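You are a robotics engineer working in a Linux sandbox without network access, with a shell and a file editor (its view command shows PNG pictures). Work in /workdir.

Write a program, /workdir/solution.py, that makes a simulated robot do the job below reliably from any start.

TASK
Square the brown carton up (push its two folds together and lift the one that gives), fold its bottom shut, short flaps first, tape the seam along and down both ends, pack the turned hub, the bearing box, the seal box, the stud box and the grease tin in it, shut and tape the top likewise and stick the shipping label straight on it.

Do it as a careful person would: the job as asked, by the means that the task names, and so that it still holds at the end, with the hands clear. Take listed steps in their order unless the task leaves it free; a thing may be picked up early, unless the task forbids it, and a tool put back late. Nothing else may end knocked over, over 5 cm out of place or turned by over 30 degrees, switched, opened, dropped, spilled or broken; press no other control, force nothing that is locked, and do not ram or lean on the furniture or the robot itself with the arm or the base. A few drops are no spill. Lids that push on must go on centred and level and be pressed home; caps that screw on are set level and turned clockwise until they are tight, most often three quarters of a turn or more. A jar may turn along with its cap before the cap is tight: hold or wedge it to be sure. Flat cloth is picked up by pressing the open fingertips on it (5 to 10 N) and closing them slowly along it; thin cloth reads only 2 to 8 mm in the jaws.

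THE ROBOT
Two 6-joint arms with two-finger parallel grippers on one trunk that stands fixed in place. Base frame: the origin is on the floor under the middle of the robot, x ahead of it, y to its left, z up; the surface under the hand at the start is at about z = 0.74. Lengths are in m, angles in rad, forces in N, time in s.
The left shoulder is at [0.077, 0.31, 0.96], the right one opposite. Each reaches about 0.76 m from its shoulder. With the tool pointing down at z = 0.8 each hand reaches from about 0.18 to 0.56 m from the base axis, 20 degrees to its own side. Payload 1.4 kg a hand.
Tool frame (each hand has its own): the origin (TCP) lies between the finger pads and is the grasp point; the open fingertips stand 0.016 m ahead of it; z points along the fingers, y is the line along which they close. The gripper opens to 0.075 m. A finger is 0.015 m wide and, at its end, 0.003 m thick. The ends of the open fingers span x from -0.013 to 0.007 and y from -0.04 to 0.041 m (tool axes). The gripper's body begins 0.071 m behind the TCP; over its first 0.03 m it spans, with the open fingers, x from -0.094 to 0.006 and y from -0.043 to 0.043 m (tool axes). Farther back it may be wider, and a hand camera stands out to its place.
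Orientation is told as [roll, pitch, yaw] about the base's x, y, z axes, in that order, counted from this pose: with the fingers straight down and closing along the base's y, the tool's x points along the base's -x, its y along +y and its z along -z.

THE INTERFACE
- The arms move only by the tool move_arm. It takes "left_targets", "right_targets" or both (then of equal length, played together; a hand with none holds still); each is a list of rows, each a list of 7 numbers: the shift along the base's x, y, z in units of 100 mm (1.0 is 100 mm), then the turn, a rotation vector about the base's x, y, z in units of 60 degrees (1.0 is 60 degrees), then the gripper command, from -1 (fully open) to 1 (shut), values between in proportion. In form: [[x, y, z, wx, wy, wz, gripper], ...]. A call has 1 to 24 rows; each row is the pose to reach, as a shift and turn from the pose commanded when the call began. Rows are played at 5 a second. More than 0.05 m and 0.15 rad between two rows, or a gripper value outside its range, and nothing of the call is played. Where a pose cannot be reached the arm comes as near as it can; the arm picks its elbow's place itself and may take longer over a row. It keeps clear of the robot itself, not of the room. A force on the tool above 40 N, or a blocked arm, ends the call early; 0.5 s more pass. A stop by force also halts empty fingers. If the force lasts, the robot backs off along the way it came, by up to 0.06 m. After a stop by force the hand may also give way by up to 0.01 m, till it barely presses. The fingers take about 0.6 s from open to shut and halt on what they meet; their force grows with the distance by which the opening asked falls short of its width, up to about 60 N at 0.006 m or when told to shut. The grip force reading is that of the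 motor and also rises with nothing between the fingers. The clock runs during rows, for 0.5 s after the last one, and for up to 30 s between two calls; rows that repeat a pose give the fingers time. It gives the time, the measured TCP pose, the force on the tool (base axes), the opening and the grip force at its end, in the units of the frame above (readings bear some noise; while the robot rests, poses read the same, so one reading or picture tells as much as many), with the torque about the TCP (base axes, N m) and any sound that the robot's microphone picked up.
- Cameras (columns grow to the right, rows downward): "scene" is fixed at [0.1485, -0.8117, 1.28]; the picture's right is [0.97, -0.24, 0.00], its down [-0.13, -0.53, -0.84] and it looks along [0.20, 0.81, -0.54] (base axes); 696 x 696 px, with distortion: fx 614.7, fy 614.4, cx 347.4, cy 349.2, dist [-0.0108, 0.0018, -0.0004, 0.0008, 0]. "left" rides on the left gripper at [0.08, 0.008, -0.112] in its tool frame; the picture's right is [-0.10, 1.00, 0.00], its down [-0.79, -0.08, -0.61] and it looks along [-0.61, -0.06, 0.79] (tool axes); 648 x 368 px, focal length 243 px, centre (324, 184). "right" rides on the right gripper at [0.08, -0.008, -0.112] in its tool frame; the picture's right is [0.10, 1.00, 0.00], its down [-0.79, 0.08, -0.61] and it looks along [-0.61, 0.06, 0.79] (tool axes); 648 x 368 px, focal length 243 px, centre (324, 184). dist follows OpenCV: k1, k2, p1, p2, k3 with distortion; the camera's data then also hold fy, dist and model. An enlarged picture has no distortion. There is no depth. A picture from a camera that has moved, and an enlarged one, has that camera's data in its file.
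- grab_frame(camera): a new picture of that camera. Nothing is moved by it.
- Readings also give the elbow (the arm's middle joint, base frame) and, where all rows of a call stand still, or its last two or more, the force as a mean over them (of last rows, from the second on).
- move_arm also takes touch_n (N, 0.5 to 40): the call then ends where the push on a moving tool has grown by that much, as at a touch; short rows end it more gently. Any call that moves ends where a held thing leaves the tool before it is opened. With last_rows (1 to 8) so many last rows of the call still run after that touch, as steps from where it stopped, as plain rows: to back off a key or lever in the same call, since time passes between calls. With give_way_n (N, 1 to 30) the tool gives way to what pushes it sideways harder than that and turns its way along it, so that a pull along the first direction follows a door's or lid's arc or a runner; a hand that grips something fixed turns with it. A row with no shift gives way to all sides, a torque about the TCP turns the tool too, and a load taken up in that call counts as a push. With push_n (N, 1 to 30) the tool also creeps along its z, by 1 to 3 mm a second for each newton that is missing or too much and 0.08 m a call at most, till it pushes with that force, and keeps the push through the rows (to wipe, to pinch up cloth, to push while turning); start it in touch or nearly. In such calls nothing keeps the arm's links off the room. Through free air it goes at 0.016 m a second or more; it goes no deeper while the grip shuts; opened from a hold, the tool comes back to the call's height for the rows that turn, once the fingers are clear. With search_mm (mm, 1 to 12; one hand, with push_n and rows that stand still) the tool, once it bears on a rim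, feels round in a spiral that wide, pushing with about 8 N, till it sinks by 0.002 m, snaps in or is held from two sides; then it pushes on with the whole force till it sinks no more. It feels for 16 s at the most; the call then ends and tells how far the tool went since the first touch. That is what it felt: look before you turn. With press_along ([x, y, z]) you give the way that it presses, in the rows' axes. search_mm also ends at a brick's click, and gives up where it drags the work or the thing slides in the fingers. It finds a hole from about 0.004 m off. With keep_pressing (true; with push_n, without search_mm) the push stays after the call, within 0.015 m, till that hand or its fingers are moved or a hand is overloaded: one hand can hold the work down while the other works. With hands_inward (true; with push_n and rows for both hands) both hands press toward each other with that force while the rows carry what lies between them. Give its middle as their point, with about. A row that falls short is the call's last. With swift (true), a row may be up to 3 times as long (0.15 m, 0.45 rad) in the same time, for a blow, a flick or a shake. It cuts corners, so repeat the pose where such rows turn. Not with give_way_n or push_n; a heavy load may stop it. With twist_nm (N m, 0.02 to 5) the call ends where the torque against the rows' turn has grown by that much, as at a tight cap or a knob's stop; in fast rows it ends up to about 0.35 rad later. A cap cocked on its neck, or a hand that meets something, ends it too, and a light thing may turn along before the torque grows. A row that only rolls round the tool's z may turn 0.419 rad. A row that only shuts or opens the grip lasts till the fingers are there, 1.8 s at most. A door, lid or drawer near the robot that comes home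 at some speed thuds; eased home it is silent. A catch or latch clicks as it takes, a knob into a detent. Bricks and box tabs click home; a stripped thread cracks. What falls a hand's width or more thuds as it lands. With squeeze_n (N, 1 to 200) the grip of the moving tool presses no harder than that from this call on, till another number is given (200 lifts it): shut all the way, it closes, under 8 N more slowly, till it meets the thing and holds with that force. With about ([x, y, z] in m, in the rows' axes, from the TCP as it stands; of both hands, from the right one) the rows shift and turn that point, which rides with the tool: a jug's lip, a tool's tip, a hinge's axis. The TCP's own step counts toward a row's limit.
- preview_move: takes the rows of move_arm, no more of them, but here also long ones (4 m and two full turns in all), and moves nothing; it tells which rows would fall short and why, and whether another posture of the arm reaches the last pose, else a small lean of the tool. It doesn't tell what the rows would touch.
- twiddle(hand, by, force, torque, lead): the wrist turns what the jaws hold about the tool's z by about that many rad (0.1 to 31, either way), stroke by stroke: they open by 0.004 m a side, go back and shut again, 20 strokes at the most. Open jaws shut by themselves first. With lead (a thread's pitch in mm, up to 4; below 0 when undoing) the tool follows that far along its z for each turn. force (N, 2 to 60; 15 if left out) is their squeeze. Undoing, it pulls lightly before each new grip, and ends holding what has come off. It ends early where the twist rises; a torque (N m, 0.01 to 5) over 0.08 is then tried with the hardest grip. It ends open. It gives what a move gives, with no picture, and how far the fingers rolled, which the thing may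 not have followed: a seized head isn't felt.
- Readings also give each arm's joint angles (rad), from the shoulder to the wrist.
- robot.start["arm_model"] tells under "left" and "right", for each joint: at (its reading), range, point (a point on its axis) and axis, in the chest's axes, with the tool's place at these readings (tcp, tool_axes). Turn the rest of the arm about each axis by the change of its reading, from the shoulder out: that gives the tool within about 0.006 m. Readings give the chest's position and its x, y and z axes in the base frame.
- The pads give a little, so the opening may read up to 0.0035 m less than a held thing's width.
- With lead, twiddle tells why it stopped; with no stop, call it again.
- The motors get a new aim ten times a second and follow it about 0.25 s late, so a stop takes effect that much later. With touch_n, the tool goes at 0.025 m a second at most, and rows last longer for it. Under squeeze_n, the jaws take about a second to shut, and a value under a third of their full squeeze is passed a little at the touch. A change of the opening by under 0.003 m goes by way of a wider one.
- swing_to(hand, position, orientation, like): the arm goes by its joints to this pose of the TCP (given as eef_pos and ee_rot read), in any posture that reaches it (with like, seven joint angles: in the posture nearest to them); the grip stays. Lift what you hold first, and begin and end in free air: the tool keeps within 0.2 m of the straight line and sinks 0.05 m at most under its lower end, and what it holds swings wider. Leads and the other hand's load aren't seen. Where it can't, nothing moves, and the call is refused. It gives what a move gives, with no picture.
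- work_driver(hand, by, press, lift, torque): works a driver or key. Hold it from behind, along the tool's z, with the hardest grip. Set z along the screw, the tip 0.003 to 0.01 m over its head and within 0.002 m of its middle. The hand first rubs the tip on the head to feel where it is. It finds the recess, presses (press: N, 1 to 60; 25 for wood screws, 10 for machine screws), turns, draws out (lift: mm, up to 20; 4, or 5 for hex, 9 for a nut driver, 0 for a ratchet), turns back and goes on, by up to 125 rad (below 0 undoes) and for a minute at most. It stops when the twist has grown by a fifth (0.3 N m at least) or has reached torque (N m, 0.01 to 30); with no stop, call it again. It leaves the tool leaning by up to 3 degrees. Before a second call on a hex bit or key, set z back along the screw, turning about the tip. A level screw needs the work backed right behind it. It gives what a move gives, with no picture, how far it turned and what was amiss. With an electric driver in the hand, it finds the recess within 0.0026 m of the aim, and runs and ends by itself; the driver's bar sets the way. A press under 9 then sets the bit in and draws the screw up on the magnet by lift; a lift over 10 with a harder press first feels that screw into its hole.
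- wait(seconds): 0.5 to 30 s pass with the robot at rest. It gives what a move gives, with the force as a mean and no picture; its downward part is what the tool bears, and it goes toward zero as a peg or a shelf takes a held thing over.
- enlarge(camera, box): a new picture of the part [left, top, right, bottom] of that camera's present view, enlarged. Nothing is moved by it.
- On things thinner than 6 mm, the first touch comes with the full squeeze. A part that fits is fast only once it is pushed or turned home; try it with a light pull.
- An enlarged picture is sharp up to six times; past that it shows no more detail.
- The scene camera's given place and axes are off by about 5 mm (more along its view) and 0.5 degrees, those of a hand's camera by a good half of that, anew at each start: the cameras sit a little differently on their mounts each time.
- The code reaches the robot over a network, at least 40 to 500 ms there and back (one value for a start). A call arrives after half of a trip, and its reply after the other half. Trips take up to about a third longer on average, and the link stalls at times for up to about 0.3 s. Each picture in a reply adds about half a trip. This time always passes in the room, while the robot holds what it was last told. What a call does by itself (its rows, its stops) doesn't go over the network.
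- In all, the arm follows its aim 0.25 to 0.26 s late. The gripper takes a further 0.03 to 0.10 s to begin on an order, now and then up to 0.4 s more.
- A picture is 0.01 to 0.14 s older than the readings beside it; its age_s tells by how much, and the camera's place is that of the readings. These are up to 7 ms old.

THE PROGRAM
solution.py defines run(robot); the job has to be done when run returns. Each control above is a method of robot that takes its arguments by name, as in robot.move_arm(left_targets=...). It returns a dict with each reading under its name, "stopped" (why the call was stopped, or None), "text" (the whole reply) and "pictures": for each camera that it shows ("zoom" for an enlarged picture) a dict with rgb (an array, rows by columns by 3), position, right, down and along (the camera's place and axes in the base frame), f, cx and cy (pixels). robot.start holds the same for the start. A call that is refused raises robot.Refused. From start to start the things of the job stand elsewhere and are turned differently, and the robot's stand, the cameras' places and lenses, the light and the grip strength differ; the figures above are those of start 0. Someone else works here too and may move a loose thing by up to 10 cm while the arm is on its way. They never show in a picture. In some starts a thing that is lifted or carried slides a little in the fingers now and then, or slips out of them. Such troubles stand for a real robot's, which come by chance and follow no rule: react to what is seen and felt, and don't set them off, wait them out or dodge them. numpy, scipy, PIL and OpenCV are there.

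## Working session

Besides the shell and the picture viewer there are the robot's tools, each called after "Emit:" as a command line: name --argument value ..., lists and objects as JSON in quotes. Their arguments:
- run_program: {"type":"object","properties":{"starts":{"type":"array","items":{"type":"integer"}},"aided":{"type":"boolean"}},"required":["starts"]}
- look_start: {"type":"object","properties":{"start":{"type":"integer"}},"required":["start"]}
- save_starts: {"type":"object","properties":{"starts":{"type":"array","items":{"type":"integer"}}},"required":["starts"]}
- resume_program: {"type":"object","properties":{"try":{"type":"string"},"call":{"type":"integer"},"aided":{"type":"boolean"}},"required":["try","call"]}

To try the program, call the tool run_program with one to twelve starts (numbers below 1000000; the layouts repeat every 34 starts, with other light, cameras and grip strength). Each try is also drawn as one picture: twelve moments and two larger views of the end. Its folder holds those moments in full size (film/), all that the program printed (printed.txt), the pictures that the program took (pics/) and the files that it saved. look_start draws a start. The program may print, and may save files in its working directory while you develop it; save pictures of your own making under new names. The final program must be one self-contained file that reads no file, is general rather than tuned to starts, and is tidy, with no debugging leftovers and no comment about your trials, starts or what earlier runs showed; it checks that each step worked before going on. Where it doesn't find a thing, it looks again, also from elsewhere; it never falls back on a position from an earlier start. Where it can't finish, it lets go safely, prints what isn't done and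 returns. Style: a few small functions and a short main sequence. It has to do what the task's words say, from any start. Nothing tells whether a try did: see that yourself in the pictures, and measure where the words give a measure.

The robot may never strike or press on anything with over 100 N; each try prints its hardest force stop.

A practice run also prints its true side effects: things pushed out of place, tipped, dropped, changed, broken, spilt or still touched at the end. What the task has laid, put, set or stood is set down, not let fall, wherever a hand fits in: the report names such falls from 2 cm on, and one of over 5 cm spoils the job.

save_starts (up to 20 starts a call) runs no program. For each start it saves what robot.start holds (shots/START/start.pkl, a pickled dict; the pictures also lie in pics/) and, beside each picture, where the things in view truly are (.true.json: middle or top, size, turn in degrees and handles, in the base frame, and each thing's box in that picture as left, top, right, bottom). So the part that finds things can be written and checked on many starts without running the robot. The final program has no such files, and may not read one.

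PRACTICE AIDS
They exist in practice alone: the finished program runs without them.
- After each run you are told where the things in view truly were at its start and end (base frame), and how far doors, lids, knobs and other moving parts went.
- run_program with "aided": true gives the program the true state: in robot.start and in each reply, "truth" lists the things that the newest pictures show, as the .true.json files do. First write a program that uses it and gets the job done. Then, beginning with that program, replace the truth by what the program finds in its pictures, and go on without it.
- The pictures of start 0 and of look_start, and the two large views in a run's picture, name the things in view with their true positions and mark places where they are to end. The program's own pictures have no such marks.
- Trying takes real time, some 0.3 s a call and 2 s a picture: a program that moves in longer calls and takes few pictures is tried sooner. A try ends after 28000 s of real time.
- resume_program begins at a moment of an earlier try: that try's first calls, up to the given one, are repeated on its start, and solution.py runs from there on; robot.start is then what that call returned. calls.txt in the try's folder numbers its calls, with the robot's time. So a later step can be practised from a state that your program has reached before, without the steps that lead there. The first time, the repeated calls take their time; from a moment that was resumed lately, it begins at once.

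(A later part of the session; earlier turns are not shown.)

```bash
cd /workdir && cat dev/goods.py dev/plan.py dev/main.py
```

```text
Berth = namedtuple('Berth', 'u v z way lean tilt')
BERTHS = {'turned hub': Berth(0, -0.025, 0.003, 180, 0, 0), 'bearing box': Berth(0.07, 0.006, 0.006, 0, 30, 7),
          'seal box': Berth(-0.068, 0.006, 0.006, 180, 30, 7), 'stud box': Berth(0, 0.037, 0.005, 180, 0, 16),
          'grease tin': Berth(0.002, 0.027, 0.034, 180, 0, 7)}
WEIGHTS = {'turned hub': 1.8, 'bearing box': 1.2, 'seal box': 0.7, 'stud box': 1.2, 'grease tin': 0.7}
LEANS = (0, 20, 35, 46)


def girth(name):
    return 0.037 if name == 'turned hub' else GOODS[name][1]


def grip_aim(name, spot, lean, up=0.0, slack=0.023):
    """The aim for a hand round a good; the jaws close across the spot's heading."""
    faced = facing(spot.heading, lean)
    return Aim(spot(0, 0, up + (0.032 if name == 'turned hub' else 0.024)) + faced @ FINGERTIP, faced, jaws(girth(name) + slack))


def holds(name, spot, skews=(0,)):
    """The spot with all headings at which a hand can close on the good."""
    ways = range(0, 360, 20 if name in ROUND else 180 if name == 'stud box' else 90)
    return [spot.moved(degrees=way + skew) for skew in (skews[:1] if name in ROUND else skews) for way in ways]


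def handy(rig, arm, name, spots, lean):
    """Of these spots, the first at which an arm can easily hold a good; and that ease."""
    near, loose = rig.others([name]), rig.others([name, 'table'])

    def eases(spot):
        low = grip_aim(name, spot, lean)
        yield from (rig.ease(arm, aim, near) for aim in (low, grip_aim(name, spot, lean, 0.07)))
        yield 10 * gap(arm.balls(arm.solve(*arm.tool(low))[0], low.grip)[-2:], loose)
    return best_of(spots, eases, 0.1)


def taking(rig, arm, name, leans, place=None):
    """The easiest hold and lean with which an arm can take a good where it stands, or at a place; and that ease."""
    def eases(way):
        yield handy(rig, arm, name, [way[0]], way[1])[1] - 0.002 * way[2]
    ways = [(spot, lean, abs(skew)) for skew in (0, 15, -15) for lean in leans for spot in holds(name, place or rig.goods[name], (skew,))]
    (spot, lean, _), ease = best_of(ways, eases, 0.1)
    return spot, lean, ease


def free_spots(rig, name, favoured, taboo=()):
    """Places for a good, well apart from all else, the nearest to a favoured one first."""
    places = within(table_places(0.025), rig.low + 0.045, rig.high - 0.045)
    blocks = rig.others((name, 'table', 'leaflet')) + list(taboo)
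    places = [at for at in places if at[1] > -0.2 and gap(np.r_[at, 0.06][None], blocks) > 0]
    return [Spot(at, 0) for at in sorted(places, key=lambda at: np.linalg.norm(at[:2] - favoured))]


def approach_good(rig, arm, name, aim):
    """Bring a hand over a good and make sure that it still stands where it stood."""
    before = rig.goods[name]
    park(rig, rig.arms[arm is rig.left])
    rig.travel({arm: aim})
    if np.linalg.norm(see_good(rig, name, before, arm).at - before.at) > 0.02:
        raise Upset(f'the {name} has been moved')
    return rig.goods[name]


def take_good(rig, arm, name, spot, lean):
    now = approach_good(rig, arm, name, grip_aim(name, spot, lean, 0.07))
    spot = min(holds(name, now if name not in ROUND else Spot(now.at, spot.heading), (0, 15, -15)), key=spot.off)
    for up in (0.03, 0.0):
        rig.follow({arm: [grip_aim(name, spot, lean, up)]}, speed=0.1)
        rig.settle(arm, within=0.002)
    rig.go(arm, grip=SHUT, hold=3)
    log('grip', name, arm.width)  # DEV
    if abs(arm.width + 0.002 - girth(name)) > 0.006:
        raise Upset(f'the {name} is not in the hand')
    arm.work_with(FINGERTIP, (WEIGHTS[name], np.zeros(3)), (0, 0, 0.005, 0.035))
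    rig.carried = name, spot, lean
    del rig.blocks[name]
    rig.shift(arm, 0.07 * Z, speed=0.12)
    log('grip sag', (arm.at - arm.aim.at) * 1000)  # DEV


def put_good(rig, arm, aim, over):
    """Lower the held good by aims that are given for a height and a slack of the jaws, and let it go."""
    shut = lambda up: aim(up, 0)._replace(grip=SHUT)
    for up in (over, 0.012):
        rig.follow({arm: [shut(up)]}, speed=0.1)
        rig.settle(arm, within=0.002)
    rig.follow({arm: [shut(-0.003)]}, speed=0.04, hold=1)
    log('down', (arm.at - shut(0).at) * 1000)  # DEV
    arm.work_with(FINGERTIP)
    rig.follow({arm: [aim(0, 0)._replace(grip=SHUT)]})
    rig.follow({arm: [aim(0, 0.013)]}, hold=2)
    rig.follow({arm: [aim(0.035, 0.013), aim(over + 0.03, 0.013)]}, speed=0.1)


def set_down(rig, arm, place=None):
    """Set the held good down on a place, or else where it was taken."""
    name, taken, lean = rig.carried
    place = place or taken
    rig.travel({arm: grip_aim(name, place, lean, 0.07)._replace(grip=SHUT)})
    put_good(rig, arm, lambda up, slack: grip_aim(name, place, lean, up, slack), 0.04)
    see_good(rig, name, place, arm)


def slide_way(rig, name):
    """With which arm, held how, and to where a good can best be slid; and how easy that is."""
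    spot, top, near = rig.goods[name], GOODS[name][2] * Z, rig.others([name])

    def eases(way):
        arm, faced, goal = way
        yield 10 * min(*(goal.at[:2] - rig.low), *(rig.high - goal.at[:2])) - 0.3
        yield 10 * clearance([spot.toward(goal, share).block(GOODS[name]) for share in (0.5, 1)], rig.others((name, 'table'))) + 0.03
        yield from (rig.ease(arm, Aim(at + top, faced, SHUT), near) for at in (spot.at, spot.at + 0.04 * Z, goal.at))
        if goal not in taken:
            taken[goal] = max(taking(rig, taker, name, LEANS, goal)[2] for taker in rig.arms)
        yield taken[goal]
    goals, taken = [Spot(spot.at + far * turn(Z, way) @ X, spot.heading) for far in (0.05, 0.08, 0.11) for way in range(90, 271, 30)], {}
    return best_of([(arm, facing(heading(spot.at - arm.shoulder) + off, *style), goal) for goal in goals for arm in rig.arms for off in (0, -25, 25)
                    for style in ((25, 0), (40, 0), (50, 0), (50, -90), (50, 90), (65, -90), (65, 90))], eases, 0.07)


def slide_good(rig, name):
    """Slide a good that no hand can close on to a better place, under a fingertip."""
    (arm, faced, goal), ease = slide_way(rig, name)
    log('move slide', arm.name, name, goal.at, np.degrees(np.arccos(-faced[2, 2])).round(), round(ease, 2))  # DEV
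    if ease < 0:
        raise Stuck(f'the {name} is out of reach')
    on = lambda spot, up, push=np.zeros(3): Aim(spot(0, 0, GOODS[name][2] + up), faced, SHUT, push)
    spot = approach_good(rig, arm, name, on(rig.goods[name], 0.04))
    rig.follow({arm: [on(spot, 0.012)]}, speed=0.1)
    rig.settle(arm)
    pull = 2 * unit(goal.at - spot.at) - 5 * Z
    rig.follow({arm: [on(spot, 0, -5 * Z), on(spot, 0, pull), on(goal, 0, pull), on(goal, 0, -5 * Z), on(goal, 0.003), on(goal, 0.06)]}, speed=0.05)
    see_good(rig, name, goal, arm)


def move_good(rig, arm, name, targets):
    """Have an arm take a good to the first of some spots that it reaches well."""
    def eases(lean):
        yield taking(rig, arm, name, [lean])[2]
        yield handy(rig, arm, name, places, lean)[1]
    places = [spot for target in targets for spot in holds(name, target)]
    lean, ease = best_of(LEANS, eases, 0.1)
    log('move', arm.name, name, lean, round(ease, 2))  # DEV
    if ease < 0.025:
        return slide_good(rig, name)
    place = handy(rig, arm, name, places, lean)[0]
    take_good(rig, arm, name, *taking(rig, arm, name, [lean])[:2])
    set_down(rig, arm, place)


def relay_spots(rig, arm, name, leans):
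    """A few spots at which an arm could take a good with ease."""
    spots = []
    for free in free_spots(rig, name, (rig.low[0] + 0.08, 0.02))[:40]:
        way = heading(free.at - arm.shoulder)
        found = [handy(rig, arm, name, [free.moved(degrees=way + by) for by in (0, 30, -30, 60, -60, 90, -90)], lean) for lean in leans]
        spots += [spot for spot, ease in found if ease > 0.06][:1]
        if len(spots) > 5:
            break
    return spots


def hand_over(rig, arm, name, leans):
    """Tells whether an arm can take a good with one of these leans; if not, the good is moved to where it can."""
    if taking(rig, arm, name, leans)[2] > 0.05:
        return True
    mover = max(rig.arms, key=lambda mover: taking(rig, mover, name, LEANS)[2])
    move_good(rig, mover, name, relay_spots(rig, arm, name, leans))
    return False


def berth_aim(carton, name, up, slack):
    u, v, z, way, lean, tilt = BERTHS[name]
    spot, tilted = carton.spot.moved(u, v, way), turn(carton.spot.a, tilt)
    aim = grip_aim(name, spot, lean, 0, slack)
    rise = z + up + abs(sincos(tilt)[0]) * GOODS[name][1] / 2
    return Aim(spot(0, 0, rise) + tilted @ (aim.at - spot.at), tilted @ aim.R, aim.grip)


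def pack_good(rig, name):
    R, lean = rig.right, BERTHS[name].lean
    if not len(R.held):
        if len(rig.left.held):
            set_down(rig, rig.left)
        until(rig, 'spread the short flaps', lambda: max(rig.carton.flaps[[1, 3]]) < -22, lambda: spread_short(rig), 3)
        bring(rig, rig.folding)
        if not hand_over(rig, R, name, [lean]):
            return
        take_good(rig, R, name, *taking(rig, R, name, [lean])[:2])
    rig.travel({R: berth_aim(rig.carton, name, 0.19 - BERTHS[name].z, 0)._replace(grip=SHUT)})
    carton = see_carton(rig)
    put_good(rig, R, lambda up, slack: berth_aim(carton, name, up, slack), 0.15 - BERTHS[name].z)
    del rig.goods[name]
    rig.eyes.hand(R); log('shot', last_pic(), TRUTH.get(name) and (((TRUTH[name]['centre'] - carton.spot.at) @ carton.spot.R * 1000).round(), TRUTH[name].get('tilt')))  # DEV


def pack(rig):
    for name in BERTHS:
        until(rig, f'pack the {name}', lambda: name not in rig.goods, lambda: pack_good(rig, name), 6)


def stow(rig, zones):
    """Put the goods out of the zones in which the carton is to be worked, and within reach of the left hand."""
    L = rig.left

    def step(name):
        for arm in rig.arms:
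            if len(arm.held):
                set_down(rig, arm)
        if hand_over(rig, L, name, LEANS):
            move_good(rig, L, name, free_spots(rig, name, (0.36, 0.2), zones))

    def clear(name):
        return name in rig.blocks and clearance([rig.blocks[name]], zones) > 0.002 and np.linalg.norm((rig.goods[name].at - L.shoulder)[:2]) < 0.665

    for name in sorted(GOODS, key=lambda name: rig.goods[name].at[0]):
        until(rig, f'move the {name} aside', lambda: clear(name), lambda: step(name))


SEALED = np.repeat([0.0, 90.0], 4)


def near_spots(x, y, way, ways):
    """Spots round a favoured one, the nearest first."""
    spots = [Spot((x + dx, y + dy), way + by) for dx in np.arange(-0.04, 0.101, 0.02) for dy in np.arange(-0.16, 0.121, 0.02) for by in ways]
    return sorted(spots, key=Spot((x, y), way).off)


def room(rig, carton):
    """How far (dm) a carton stays from the things that remain in their places."""
    return 10 * clearance(carton.boards(), rig.others(('table', 'carton', *GOODS)))


def footing(rig, spot):
    """How far (dm) a standing carton stays from the table's near edge."""
    return 10 * (cuboid(spot.block((LONG, WIDE, HIGH)))[:, 0].min() - rig.low[0])


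def both_ends_up(spot):
    return Carton(spot, True, 90, np.zeros(8)), Carton(spot, True, 90, SEALED)


def opening_station(rig):
    def eases(spot):
        yield 10 * (min(spot(0.018, -0.132)[0], spot(0.28, -0.03)[0]) - rig.low[0]) - 0.04
        yield from (room(rig, flat_carton(spot.moved(0, v)).opened(wall)) - 0.05 for wall, v in ((138, 0.02), (90, 0.02), (2, 0)))
        yield from (opening_hands(rig, spot.moved(0, v), gaping)[2] for gaping, v in ((True, 0.008), (False, 0)))
        tube = flat_carton(spot.moved(0, 0.015)).opened(90)
        yield Carry(rig, tube, tube.rolled(rig.folding)).ease
    return best_of(near_spots(max(rig.low[0] + 0.15, 0.43), -0.17, -90, (0, -10, 10, -20, -30)), eases, 0.07)


def folding_station(rig):
    """Where the short flaps are folded and the goods are packed."""
    def eases(spot):
        upturned, upright = both_ends_up(spot)
        yield footing(rig, spot) - 0.08
        yield room(rig, upright.bent((1, 3), -80)) - 0.1
        yield from (rig.ease(rig.right, berth_aim(upright, name, up, 0), rig.others(['carton', 'table'])) for name in BERTHS for up in (0, 0.09))
        for carton, first in ((upright, -60), (upturned, -25)):
            yield from (ease for _, ease in short_styles(rig, carton, ((first,), (30,), (70,), (140,))).values())
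        taped, lying = both_ends_up(rig.taping), upright._replace(standing=False)
        yield from (Carry(rig, *ends).ease for ends in ((taped[0], lying), (lying, upright), (upright, taped[1]), (upturned, taped[0])))
    return best_of(near_spots(max(rig.low[0] + 0.13, 0.41), -0.17, -85, (0, -10, 10, -20)), eases, 0.06)


def taping_station(rig):
    """Where the long flaps are folded and taped."""
    L, R = rig.arms

    def eases(spot):
        yield footing(rig, spot) + 0.12
        yield room(rig, both_ends_up(spot)[1]) - 0.1
        for carton in both_ends_up(spot)[::-1]:
            near = rig.others(['carton', 'roll', 'handle'])
            yield from (rig.ease(L, aim, near) for aim in (steadying_aim(carton, 0, 15, 3), astride_aim(carton, 0, 0.03, 16)))
            hold_gun(rig, REVERSED)
            rolling = [roller_aim(rig, carton, *pose) for pose in ROLLER_WAY]
            rolling = [rig.ease(R, aim, near) for aim in rolling] + [rig.apart(steadying_aim(carton), aim) - 0.3 for aim in rolling[-3:]]
            R.work_with(FINGERTIP)
            rig.grasp = None
            yield from rolling
            yield from (ease for _, ease in long_styles(rig, carton).values())
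        yield from (Carry(rig, carton, carton).ease for carton in both_ends_up(spot))
    return best_of(near_spots(max(rig.low[0] + 0.12, 0.4), -0.2, -50, (0, -8, 8, -16)), eases, 0.06)


def labelling_station(rig):
    def eases(spot):
        carton = rig.carton._replace(spot=spot)
        yield footing(rig, spot) + 0.12
        yield room(rig, carton) - 0.1
        yield label_style(rig, carton)[1]
        yield Carry(rig, rig.carton, carton).ease
    return best_of(near_spots(*rig.carton.spot.at[:2], rig.carton.spot.heading, (0, -10, 10)), eases, 0.06)


def plan_stations(rig):
    """Choose where to work on the carton; gives the zones that have to be free of goods."""
    things = rig.blocks
    rig.blocks = {name: block for name, block in things.items() if name not in GOODS}
    rig.taping, c = taping_station(rig)
    rig.folding, b = folding_station(rig)
    rig.opening, a = opening_station(rig)
    log('plan', *('%.2f,%.2f,%.0f e%.2f |' % (*s.at[:2], s.heading, e) for s, e in ((rig.opening, a), (rig.folding, b), (rig.taping, c))))  # DEV
    rig.blocks = things
    dragged = [rig.carton.base.toward(rig.opening, share).block((0.39, 0.27, 0.1), 0.075) for share in (0.3, 0.6, 1)]
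    return dragged + [rig.opening.block((0.38, 0.32, 0.1), 0, -0.01), rig.folding.block((0.4, 0.24, 0.1)), rig.taping.block((0.36, 0.22, 0.1))]


def make_room(rig):
    """Put the tape gun and the goods out of the way of the work."""
    rig.gun_rest = gun_rest(rig)
    move_gun(rig, rig.gun_rest)
    stow(rig, plan_stations(rig))


def turn_upright(rig):
    for _ in range(2):
        roll_over(rig, rig.folding)


def put_gun_back(rig):
    park(rig, rig.left)
    move_gun(rig, rig.gun_home)


def let_go(rig):
    """Set down what the hands hold and take them away from the work."""
    with suppress(Stuck, rig.robot.Refused):
        withdraw(rig)
        if rig.grasp:
            lay_gun(rig, rig.gun_rest)
        for arm in rig.arms:
            if len(arm.held):
                set_down(rig, arm)
    with suppress(Stuck, rig.robot.Refused):
        park(rig, *rig.arms)


STEPS = (('find the things', survey),
         ('make room', make_room),
         ('square the carton up', square),
         ('stand it bottom up', lambda rig: roll_over(rig, rig.folding)),
         ('fold the short bottom flaps', fold_shorts),
         ('fold the long bottom flaps', fold_longs),
         ('tape the bottom', tape),
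         ('turn the carton upright', turn_upright),
         ('pack the goods', pack),
         ('fold the short top flaps', fold_shorts),
         ('fold the long top flaps', fold_longs),
         ('tape the top', tape),
         ('stick the label on', stick_label),
         ('put the tape gun back', put_gun_back))
```

```bash
cd /workdir && cat dev/tape.py dev/see.py
```

```text
GUN_BALLS = np.array([(0.037 + 0.03 * c, 0.0085 + 0.03 * s, 0, 0.03) for s, c in map(sincos, range(0, 360, 45))]
                     + [(0.1415, -0.0505, z, 0.014) for z in (-0.014, 0.014)] + [(0.115, -0.025, 0, 0.027)]
                     + [(u, -0.017, 0, 0.018) for u in (-0.138, -0.11, -0.08, -0.05)])
ROLLER, GUN_MASS = vec(0.1415, -0.0505, 0), vec(0.03, 0, 0)
Grasp = namedtuple('Grasp', 'at R')
PLAIN = Grasp(vec(-0.045, -0.017, 0), facing(0, 30))
REVERSED = Grasp(vec(-0.057, -0.017, 0), facing(0, 15, 180))
ROLLER_WAY = ((0.165, -0.055, 90), (0.1, 0.016, 90), (0, 0.012, 85), (-0.075, 0.012, 40), (-0.13, 0.012, 25), (-0.12, -0.036, 25), (-0.175, -0.02, 70))


def grasp_aim(gun, grasp, up=0.0):
    return Aim(gun(*grasp.at[:2], GUN_HEIGHT + up), gun.R @ grasp.R, OPEN)


def hold_gun(rig, grasp):
    """From now on the right arm's aims place the roller."""
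    rig.grasp, local = grasp, lambda p: (p - grasp.at) @ grasp.R
    rig.right.work_with(local(ROLLER), (4.2, local(GUN_MASS)), np.c_[local(GUN_BALLS[:, :3]), GUN_BALLS[:, 3]])


def see_grasp(rig):
    """Measure how the gun sits in the hand."""
    R = rig.right
    axes = R.R @ rig.grasp.R.T
    pose = lambda x: (R.p + axes @ (x[:3] - Rot.from_rotvec(x[3:]).apply(rig.grasp.at)), axes @ Rot.from_rotvec(x[3:]).as_matrix())
    R.held = R.held[:0]
    views = [rig.eyes.close_up(pose(np.zeros(6))[0], 0.4)] + [rig.eyes.hand(arm) for arm in rig.arms]
    found = fit(views, lambda x: gun_solids(*pose(x)), np.zeros(6), vec(0.01, 0.005, 0.01, 0.04, 0.12, 0.04), (24, 16, 10, 6, 4, 3))
    at, axes = pose(found.numbers * (found.quality > 0.3))
    log('gun in hand q%.2f' % found.quality, found.numbers[:3] * 1000, np.degrees(found.numbers[3:]), 'err', TRUTH.get('red tape gun') and ((at - TRUTH['red tape gun']['centre']) * 1000).round())  # DEV
    hold_gun(rig, Grasp((R.p - at) @ axes, axes.T @ R.R))


def take_gun(rig, grasp):
    """Grip the lying gun by its handle and lift it."""
    R = rig.right
    R.work_with(np.zeros(3))
    before = rig.gun
    rig.travel({R: grasp_aim(before, grasp, 0.08)})
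    if see_gun(rig, before).off(before) > 0.02:
        raise Upset('the tape gun has been moved')
    rig.follow({R: [grasp_aim(rig.gun, grasp, 0.03)]}, speed=0.1)
    rig.settle(R)
    rig.follow({R: [grasp_aim(rig.gun, grasp)]}, speed=0.1)
    rig.settle(R)
    rig.go(R, grip=SHUT, hold=3)
    if not 0.012 < R.width < 0.03:
        rig.go(R, grip=OPEN, hold=2)
        raise Upset('the tape gun is not in the hand')
    hold_gun(rig, grasp)
    rig.blocks = {name: block for name, block in rig.blocks.items() if name not in ('roll', 'handle')}
    rig.shift(R, 0.07 * Z, speed=0.1)
    see_grasp(rig)


def lay_gun(rig, spot):
    """Set the gun down flat and let go."""
    R = rig.right
    lying = lambda up: Aim(spot(*ROLLER[:2], GUN_HEIGHT + up), spot.R @ rig.grasp.R)
    rig.travel({R: lying(0.07)})
    see_grasp(rig)
    rig.follow({R: [lying(0.015)]}, speed=0.1)
    rig.settle(R)
    rig.follow({R: [lying(0.0)]}, speed=0.05)
    R.work_with(np.zeros(3))
    rig.grasp = None
    rig.go(R, speed=0.05, spin=0.2)
    rig.go(R, grip=OPEN, hold=2)
    rig.shift(R, 0.08 * Z)
    R.work_with(FINGERTIP)
    see_gun(rig, spot)


def gun_rest(rig):
    """A place far to the right where the gun can be taken both ways."""
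    R, near = rig.right, rig.others(('table', 'carton', 'roll', 'handle'))

    def eases(spot):
        yield 10 * (spot(-0.1)[0] - rig.low[0]) + 0.1
        yield 10 * gap(np.c_[spot(0, 0, GUN_HEIGHT) + GUN_BALLS[:, :3] @ spot.R.T, GUN_BALLS[:, 3]], near + [rig.carton.hull()])
        yield from (rig.ease(R, grasp_aim(spot, grasp, up), near) for grasp in (REVERSED, PLAIN) for up in (0, 0.08))
    R.work_with(np.zeros(3))
    rests = [Spot((x, y), way) for y in np.arange(-0.72, -0.5, 0.02) for way in range(20, 80, 10) for x in rig.low[0] + vec(0.1, 0.07, 0.13)]
    rest, ease = best_of(rests, eases, 0.12)
    log('gun rest', rest.at, rest.heading, ease)  # DEV
    R.work_with(FINGERTIP)
    return rest


def move_gun(rig, spot):
    def step():
        if not rig.grasp:
            take_gun(rig, PLAIN)
        lay_gun(rig, spot)
    until(rig, 'move the tape gun', lambda: not rig.grasp and rig.gun.off(spot) < 0.025, step)


def roller_aim(rig, carton, u, z, dip, push=np.zeros(3)):
    """The aim for the roller at u along the seam and z over the top, the gun's head dipped by so many degrees."""
    return Aim(carton.spot(u, 0, carton.rim + 0.002 + z), carton.spot.R @ turn(Y, dip) @ turn(X, 90) @ rig.grasp.R, SHUT, push)


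def astride_aim(carton, up, width, press=0.0, back=0.0):
    """The aim for the left hand with a finger on each long flap."""
    return Aim(carton.spot(-0.075 - back, 0, carton.rim + 0.002 + up), facing(carton.spot.heading, 40), jaws(width), -press * Z)


def steadying_aim(carton, up=0.0, press=0.0, against=0.0):
    """The aim for the left hand on the far long flap, out of the gun's way."""
    return Aim(carton.spot(-0.035, 0.018, carton.rim + 0.002 + up), facing(carton.spot.heading - 60, 60, 45), SHUT, -press * Z - against * carton.spot.a)


def is_shut(carton):
    return min(carton.flaps[[0, 2]]) > 66


def hold_flaps(rig):
    """Press both long flaps flat with the left hand, while the gun waits at the right end."""
    L, R = rig.arms
    carton = arrive(rig, {L: astride_aim(rig.carton, 0.085, 0.075), R: roller_aim(rig, rig.carton, LONG / 2 + 0.06, -0.035, 90)})
    rig.settle(L)
    for step in (((0.045, 0.075), (0.03, 0.075, 5), (0.022, 0.066, 9)), ((0.012, 0.052, 13),), ((0.002, 0.03, 16),) * 2):
        rig.follow({L: [astride_aim(carton, *pose) for pose in step]}, speed=0.06)
    if not is_shut(see_carton(rig, carton.bent((0, 2), 89), carton.bent((0, 2), 55))) or L.at[2] > L.aim.at[2] + 0.009:
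        raise Upset('the long flaps do not go down')


def run_tape(rig):
    """Run the roller up one end, along the seam and down the other end, and cut the tape there."""
    L, R = rig.arms
    carton, box, end = rig.carton, rig.carton.spot, (LONG + BOARD) / 2 + 0.012
    a, height = box.a, carton.rim + 0.002

    def roll(poses, push, *free):
        for pose in poses:
            rig.follow({R: [roller_aim(rig, carton, *pose, push)]}, speed=0.05, spin=0.4)
            rig.steer(R, box.n, *free)
            log('gun', ((R.at - box(0, 0, height)) @ box.R * 1000).round(), (R.force @ box.R).round(), rig.reply.get('heard', ''))  # DEV

    rig.follow({R: [roller_aim(rig, carton, end + 0.018, -0.055, 90)]}, speed=0.06)
    see_grasp(rig)
    rig.follow({R: [roller_aim(rig, carton, end + 0.01, -0.055, 90)]}, speed=0.06)
    rig.settle(R, within=0.003)
    roll([(end, z, 90) for z in (-0.055, -0.035, -0.012)], -6 * a, Z)
    roll([(end, 0.004, 90), (end - 0.012, 0.016, 90)], -1.5 * a)
    rig.follow({L: [astride_aim(carton, 0.002, 0.03, 13)]})
    roll([(end - 0.02, 0.012, 90)], -4 * Z, a)
    roll([(u, 0.012, 85) for u in (0.08, 0.055, 0.03, 0.0)], -8 * Z, a)
    shot(rig, 'half', box(0, 0, height), .35)  # DEV
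    rig.follow({L: [astride_aim(carton, 0.005, 0.03), astride_aim(carton, 0.035, 0.03, 0, 0.01), Aim(box(-0.1, 0.09, height + 0.05), steadying_aim(carton).R),
                    Aim(box(-0.03, 0.12, height + 0.05), grip=SHUT)]}, speed=0.12)
    roll([(-0.025, 0.012, 70), (-0.05, 0.012, 55), (-0.075, 0.012, 40)], -8 * Z, a)
    roll([(-0.09, 0.012, 32), (-0.1, 0.012, 32)], -8 * Z, a)
    roll([(-0.1, 0.014, 28), (-end - 0.01, 0.012, 25)], 0 * a, a, Z)
    rig.follow({L: [steadying_aim(carton, 0.025)]}, speed=0.12)
    rig.settle(L, within=0.003)
    rig.follow({L: [steadying_aim(carton, 0, 15)]}, speed=0.05)
    shot(rig, 'steady', box(0, 0, height), .35)  # DEV
    roll([(-end - 0.01, -0.004, 25), (-end - 0.006, -0.014, 25)], 0 * a, a, Z)
    roll([(-end, -0.014, 25)], 3 * a, Z)
    rig.follow({L: [steadying_aim(carton, 0, 15, 3)]}, speed=0.05)
    roll([(-end, z, 25) for z in (-0.016, -0.028, -0.038)] + [(-end, -0.048, 33)], 7 * a, Z)
    shot(rig, 'finish', box(-end, 0, height), .25)  # DEV
    roll([(-end, -0.056, 48), (-end - 0.004, -0.056, 58)], 4 * a, Z)
    rig.follow({L: [steadying_aim(carton, 0, 15)], R: [roller_aim(rig, carton, -end - 0.01, -0.056, 62)]}, speed=0.05)
    roll([(-end - 0.03, -0.05, 65), (-end - 0.06, -0.02, 70), (-end - 0.06, 0.04, 70)], 0 * a)
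    rig.follow({L: [steadying_aim(carton, 0.004), steadying_aim(carton, 0.05)]}, speed=0.1)
    see_carton(rig, carton.bent((0, 2), 90), carton.bent((0, 2), 50))


def is_taped(rig):
    """Whether the long flaps stay down and the tape is seen along the seam and down both ends."""
    (L, R), box, top = rig.arms, rig.carton.spot, rig.carton.rim + 0.002
    if rig.grasp or not is_shut(rig.carton):
        return False
    rig.travel({L: Aim(box(-0.15, 0.07, top + 0.09), facing(box.heading - 20, 30), SHUT),
                R: Aim(box(0.17, -0.065, top + 0.11), facing(box.heading + 115, 20), SHUT)})
    box = see_carton(rig).spot
    views = [rig.eyes.close_up(box(0, 0, top), 0.35), rig.eyes.hand(L), rig.eyes.hand(R)]
    log('shot', last_pic())  # DEV
    stretches = [([box(u, 0, top) for u in np.linspace(-0.09, 0.09, 10)], Z)]
    stretches += [([box(end * (LONG + BOARD) / 2, 0, top - z) for z in (0.016, 0.026, 0.036)], end * box.a) for end in (1, -1)]
    return min([taped_share(views, np.array(points), normal, box.n) for points, normal in stretches]) > 0.85


def tape(rig):
    def step():
        park(rig, rig.left)
        move_gun(rig, rig.gun_rest)
        fold_longs(rig)
        bring(rig, rig.taping)
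        park(rig, rig.left)
        take_gun(rig, REVERSED)
        hold_flaps(rig)
        run_tape(rig)
        park(rig, rig.left)
        move_gun(rig, rig.gun_rest)
    until(rig, 'tape the seam', lambda: is_taped(rig), step, 4)


LOOKOUTS = (((0.30, 0.22, 0.99, -5, 0, 0), (0.28, -0.52, 0.98, -15, 0, 0)),
            ((0.42, 0.16, 0.95, -65, 15, 0), (0.38, -0.42, 0.95, 60, 15, 0)),
            ((0.33, 0.02, 0.95, -35, 15, 35), (0.32, -0.30, 0.93, 0, 25, -30)),
            ((0.30, 0.30, 1.00, 0, 10, 0), (0.32, -0.06, 0.97, 25, 5, -10)))


def look_round(rig, up=0.0):
    """Views of the whole table from several sides; a hand that holds something stays where it is."""
    views = []
    for poses in LOOKOUTS:
        free = {arm: Aim(vec(*pose[:3]) + up * Z, facing(*pose[3:]), OPEN) for arm, pose in zip(rig.arms, poses) if not len(arm.held)}
        rig.travel(free)
        views += [rig.eyes.hand(arm) for arm in free]
    return views + [rig.eyes.fixed()]


def seek(rig, what, finder, at, arms):
    """What a finder makes of the views from here, or else of views from all round."""
    for up in (None, 0.06, 0.1):
        views = look_round(rig, up) if up else [rig.eyes.close_up(at)] + [rig.eyes.hand(arm) for arm in arms]
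        for view in views * (what != 'carton'):
            view.hide(cuboid(rig.blocks['carton']))
        found = finder(views)
        if found is not None:
            return found
    raise Stuck(f'the {what} is not to be seen')


def note_carton(rig, carton):
    rig.carton, rig.blocks['carton'] = carton, carton.hull()
    check_carton(rig)  # DEV
    return carton


def see_carton(rig, *guesses):
    guesses = guesses or (rig.carton,)
    middle, loose = guesses[0].spot(0, 0, guesses[0].middle), np.any([guess.flaps[:4] != rig.carton.flaps[:4] for guess in guesses], axis=0)
    return note_carton(rig, seek(rig, 'carton', lambda views: find_carton(views, guesses, loose), middle, rig.arms))


def note_gun(rig, gun):
    rig.gun = gun
    rig.blocks.update(roll=gun.block((0.17, 0.125, 0.06), 0.068), handle=gun.block((0.14, 0.024, 0.046), -0.085, -0.017))
    check_spot(rig, 'red tape gun', gun)  # DEV
    return gun


def see_gun(rig, guess):
    finder = lambda views: find_gun(views, around(guess, 0.13, 0.015), guess.heading + np.arange(-45, 46, 15))
    return note_gun(rig, seek(rig, 'tape gun', finder, guess.at, [rig.right]))


def note_label(rig, label):
    rig.label = label
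    rig.blocks.update(feeder=label.block((0.115, 0.118, 0.076), 0.036), label=Block(label(-0.035, 0, 0.073), label.R, vec(0.017, 0.033, 0.006)))
    check_spot(rig, 'shipping label', label.moved(degrees=-90))  # DEV
    return label


def see_label(rig, guess):
    finder = lambda views: find_label(views, around(guess, 0.12, 0.012), guess.heading + np.arange(-30, 31, 15))
    return note_label(rig, seek(rig, 'label', finder, guess.at, [rig.left]))


def label_views(rig, at):
    held, rig.left.held = rig.left.held, rig.left.held[:0]
    views = [rig.eyes.close_up(at, 0.3), rig.eyes.hand(rig.right)]
    rig.left.held = held
    return views


def see_held_label(rig, guess, z):
    """Where the label hangs over the table, as the left hand holds its near end at a height."""
    label, quality = fit_label(label_views(rig, guess(0, 0, z)), guess, z, 26, 8)
    log('note held label q%.2f' % quality, ((label.at - guess.at) @ guess.R * 1000).round(), round(label.heading - guess.heading, 1)); check_spot(rig, 'shipping label', label.moved(degrees=-90))  # DEV
    if quality < 0.25:
        rig.left.work_with(FINGERTIP)
        raise Upset('the label is not in the hand')
    return label


def see_laid_label(rig):
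    guess, z = see_carton(rig).spot.moved(0, LABEL_BERTH), rig.carton.rim + 0.002
    label, quality = fit_label(label_views(rig, guess(0, 0, z)), guess, z, 0, 1)
    log('note laid label q%.2f' % quality, ((label.at - guess.at) @ guess.R * 1000).round(), round(label.heading - guess.heading, 1), TRUTH.get('shipping label'), TRUTH.get('brown carton', {}).get('yaw'))  # DEV
    if quality < 0.3:
        raise Stuck('the label is not to be seen on the carton')
    return label


def note_good(rig, name, spot):
    rig.goods[name], rig.blocks[name] = spot, spot.block(GOODS[name])
    check_spot(rig, name, spot)  # DEV
    return spot


def open_places(rig, places, but=()):
    """Those of the places that lie on the free table and on no known thing."""
    return clear_of(within(places, rig.low + 0.015, rig.high - (0.045, 0.015)), rig.others(('table', 'label', *but)))


def see_good(rig, name, guess, arm):
    def finder(views):
        places = around(guess, 0.13, 0.008) if len(views) < 4 else table_places(0.012)
        return find_good(views, name, open_places(rig, places, [name]))
    return note_good(rig, name, seek(rig, name, finder, guess.at, [arm]))


def take_stock(rig, views):
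    """Set the cameras and arms right by the flat carton's outline and find all things; tells whether all were found."""
    carton, found = find_flat(views)
    log('flat q %.2f' % found.quality)  # DEV
    if found.quality < 0.55:
        return False
    views = rig.eyes.learn(found.errors, views)
    rig.note(rig.reply)
    for arm in rig.arms:
        arm.reset(OPEN)
    gun = find_gun(views, table_places(0.02), range(-180, 180, 20))
    label = find_label(views, table_places(0.015), range(-45, 46, 15))
    if gun is None or label is None:
        return False
    note_carton(rig, carton), note_gun(rig, gun), note_label(rig, label)
    rig.low, rig.high = free_table(views, carton.spot, [carton.hull(), label.block((0.15, 0.12, 0.07), 0.02)])
    rig.blocks['table'] = Block(vec(rig.low[0] + 0.4, 0, TABLE - 0.1), np.eye(3), vec(0.4, 1, 0.1))
    rig.blocks['leaflet'] = Block(vec(rig.high[0] + 0.145, 0, TABLE + 0.1), turn(Y, 20), vec(0.1, 1, 0.18))
    log('table', rig.low, rig.high)  # DEV
    for name in PAINT:
        spot = find_good(views, name, open_places(rig, table_places(0.012), [name]))
        if spot is None:
            return False
        note_good(rig, name, spot)
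    return True


def survey(rig):
    first = [rig.eyes.view(rig.robot.start['pictures'][name], arm) for name, arm in (('scene', None), ('left', rig.left), ('right', rig.right))]
    if not (take_stock(rig, first + look_round(rig)) or any(take_stock(rig, look_round(rig, up)) for up in (0.0, 0.04))):
        raise Stuck('not all things of the job are to be seen')
    rig.gun_home = rig.gun
```

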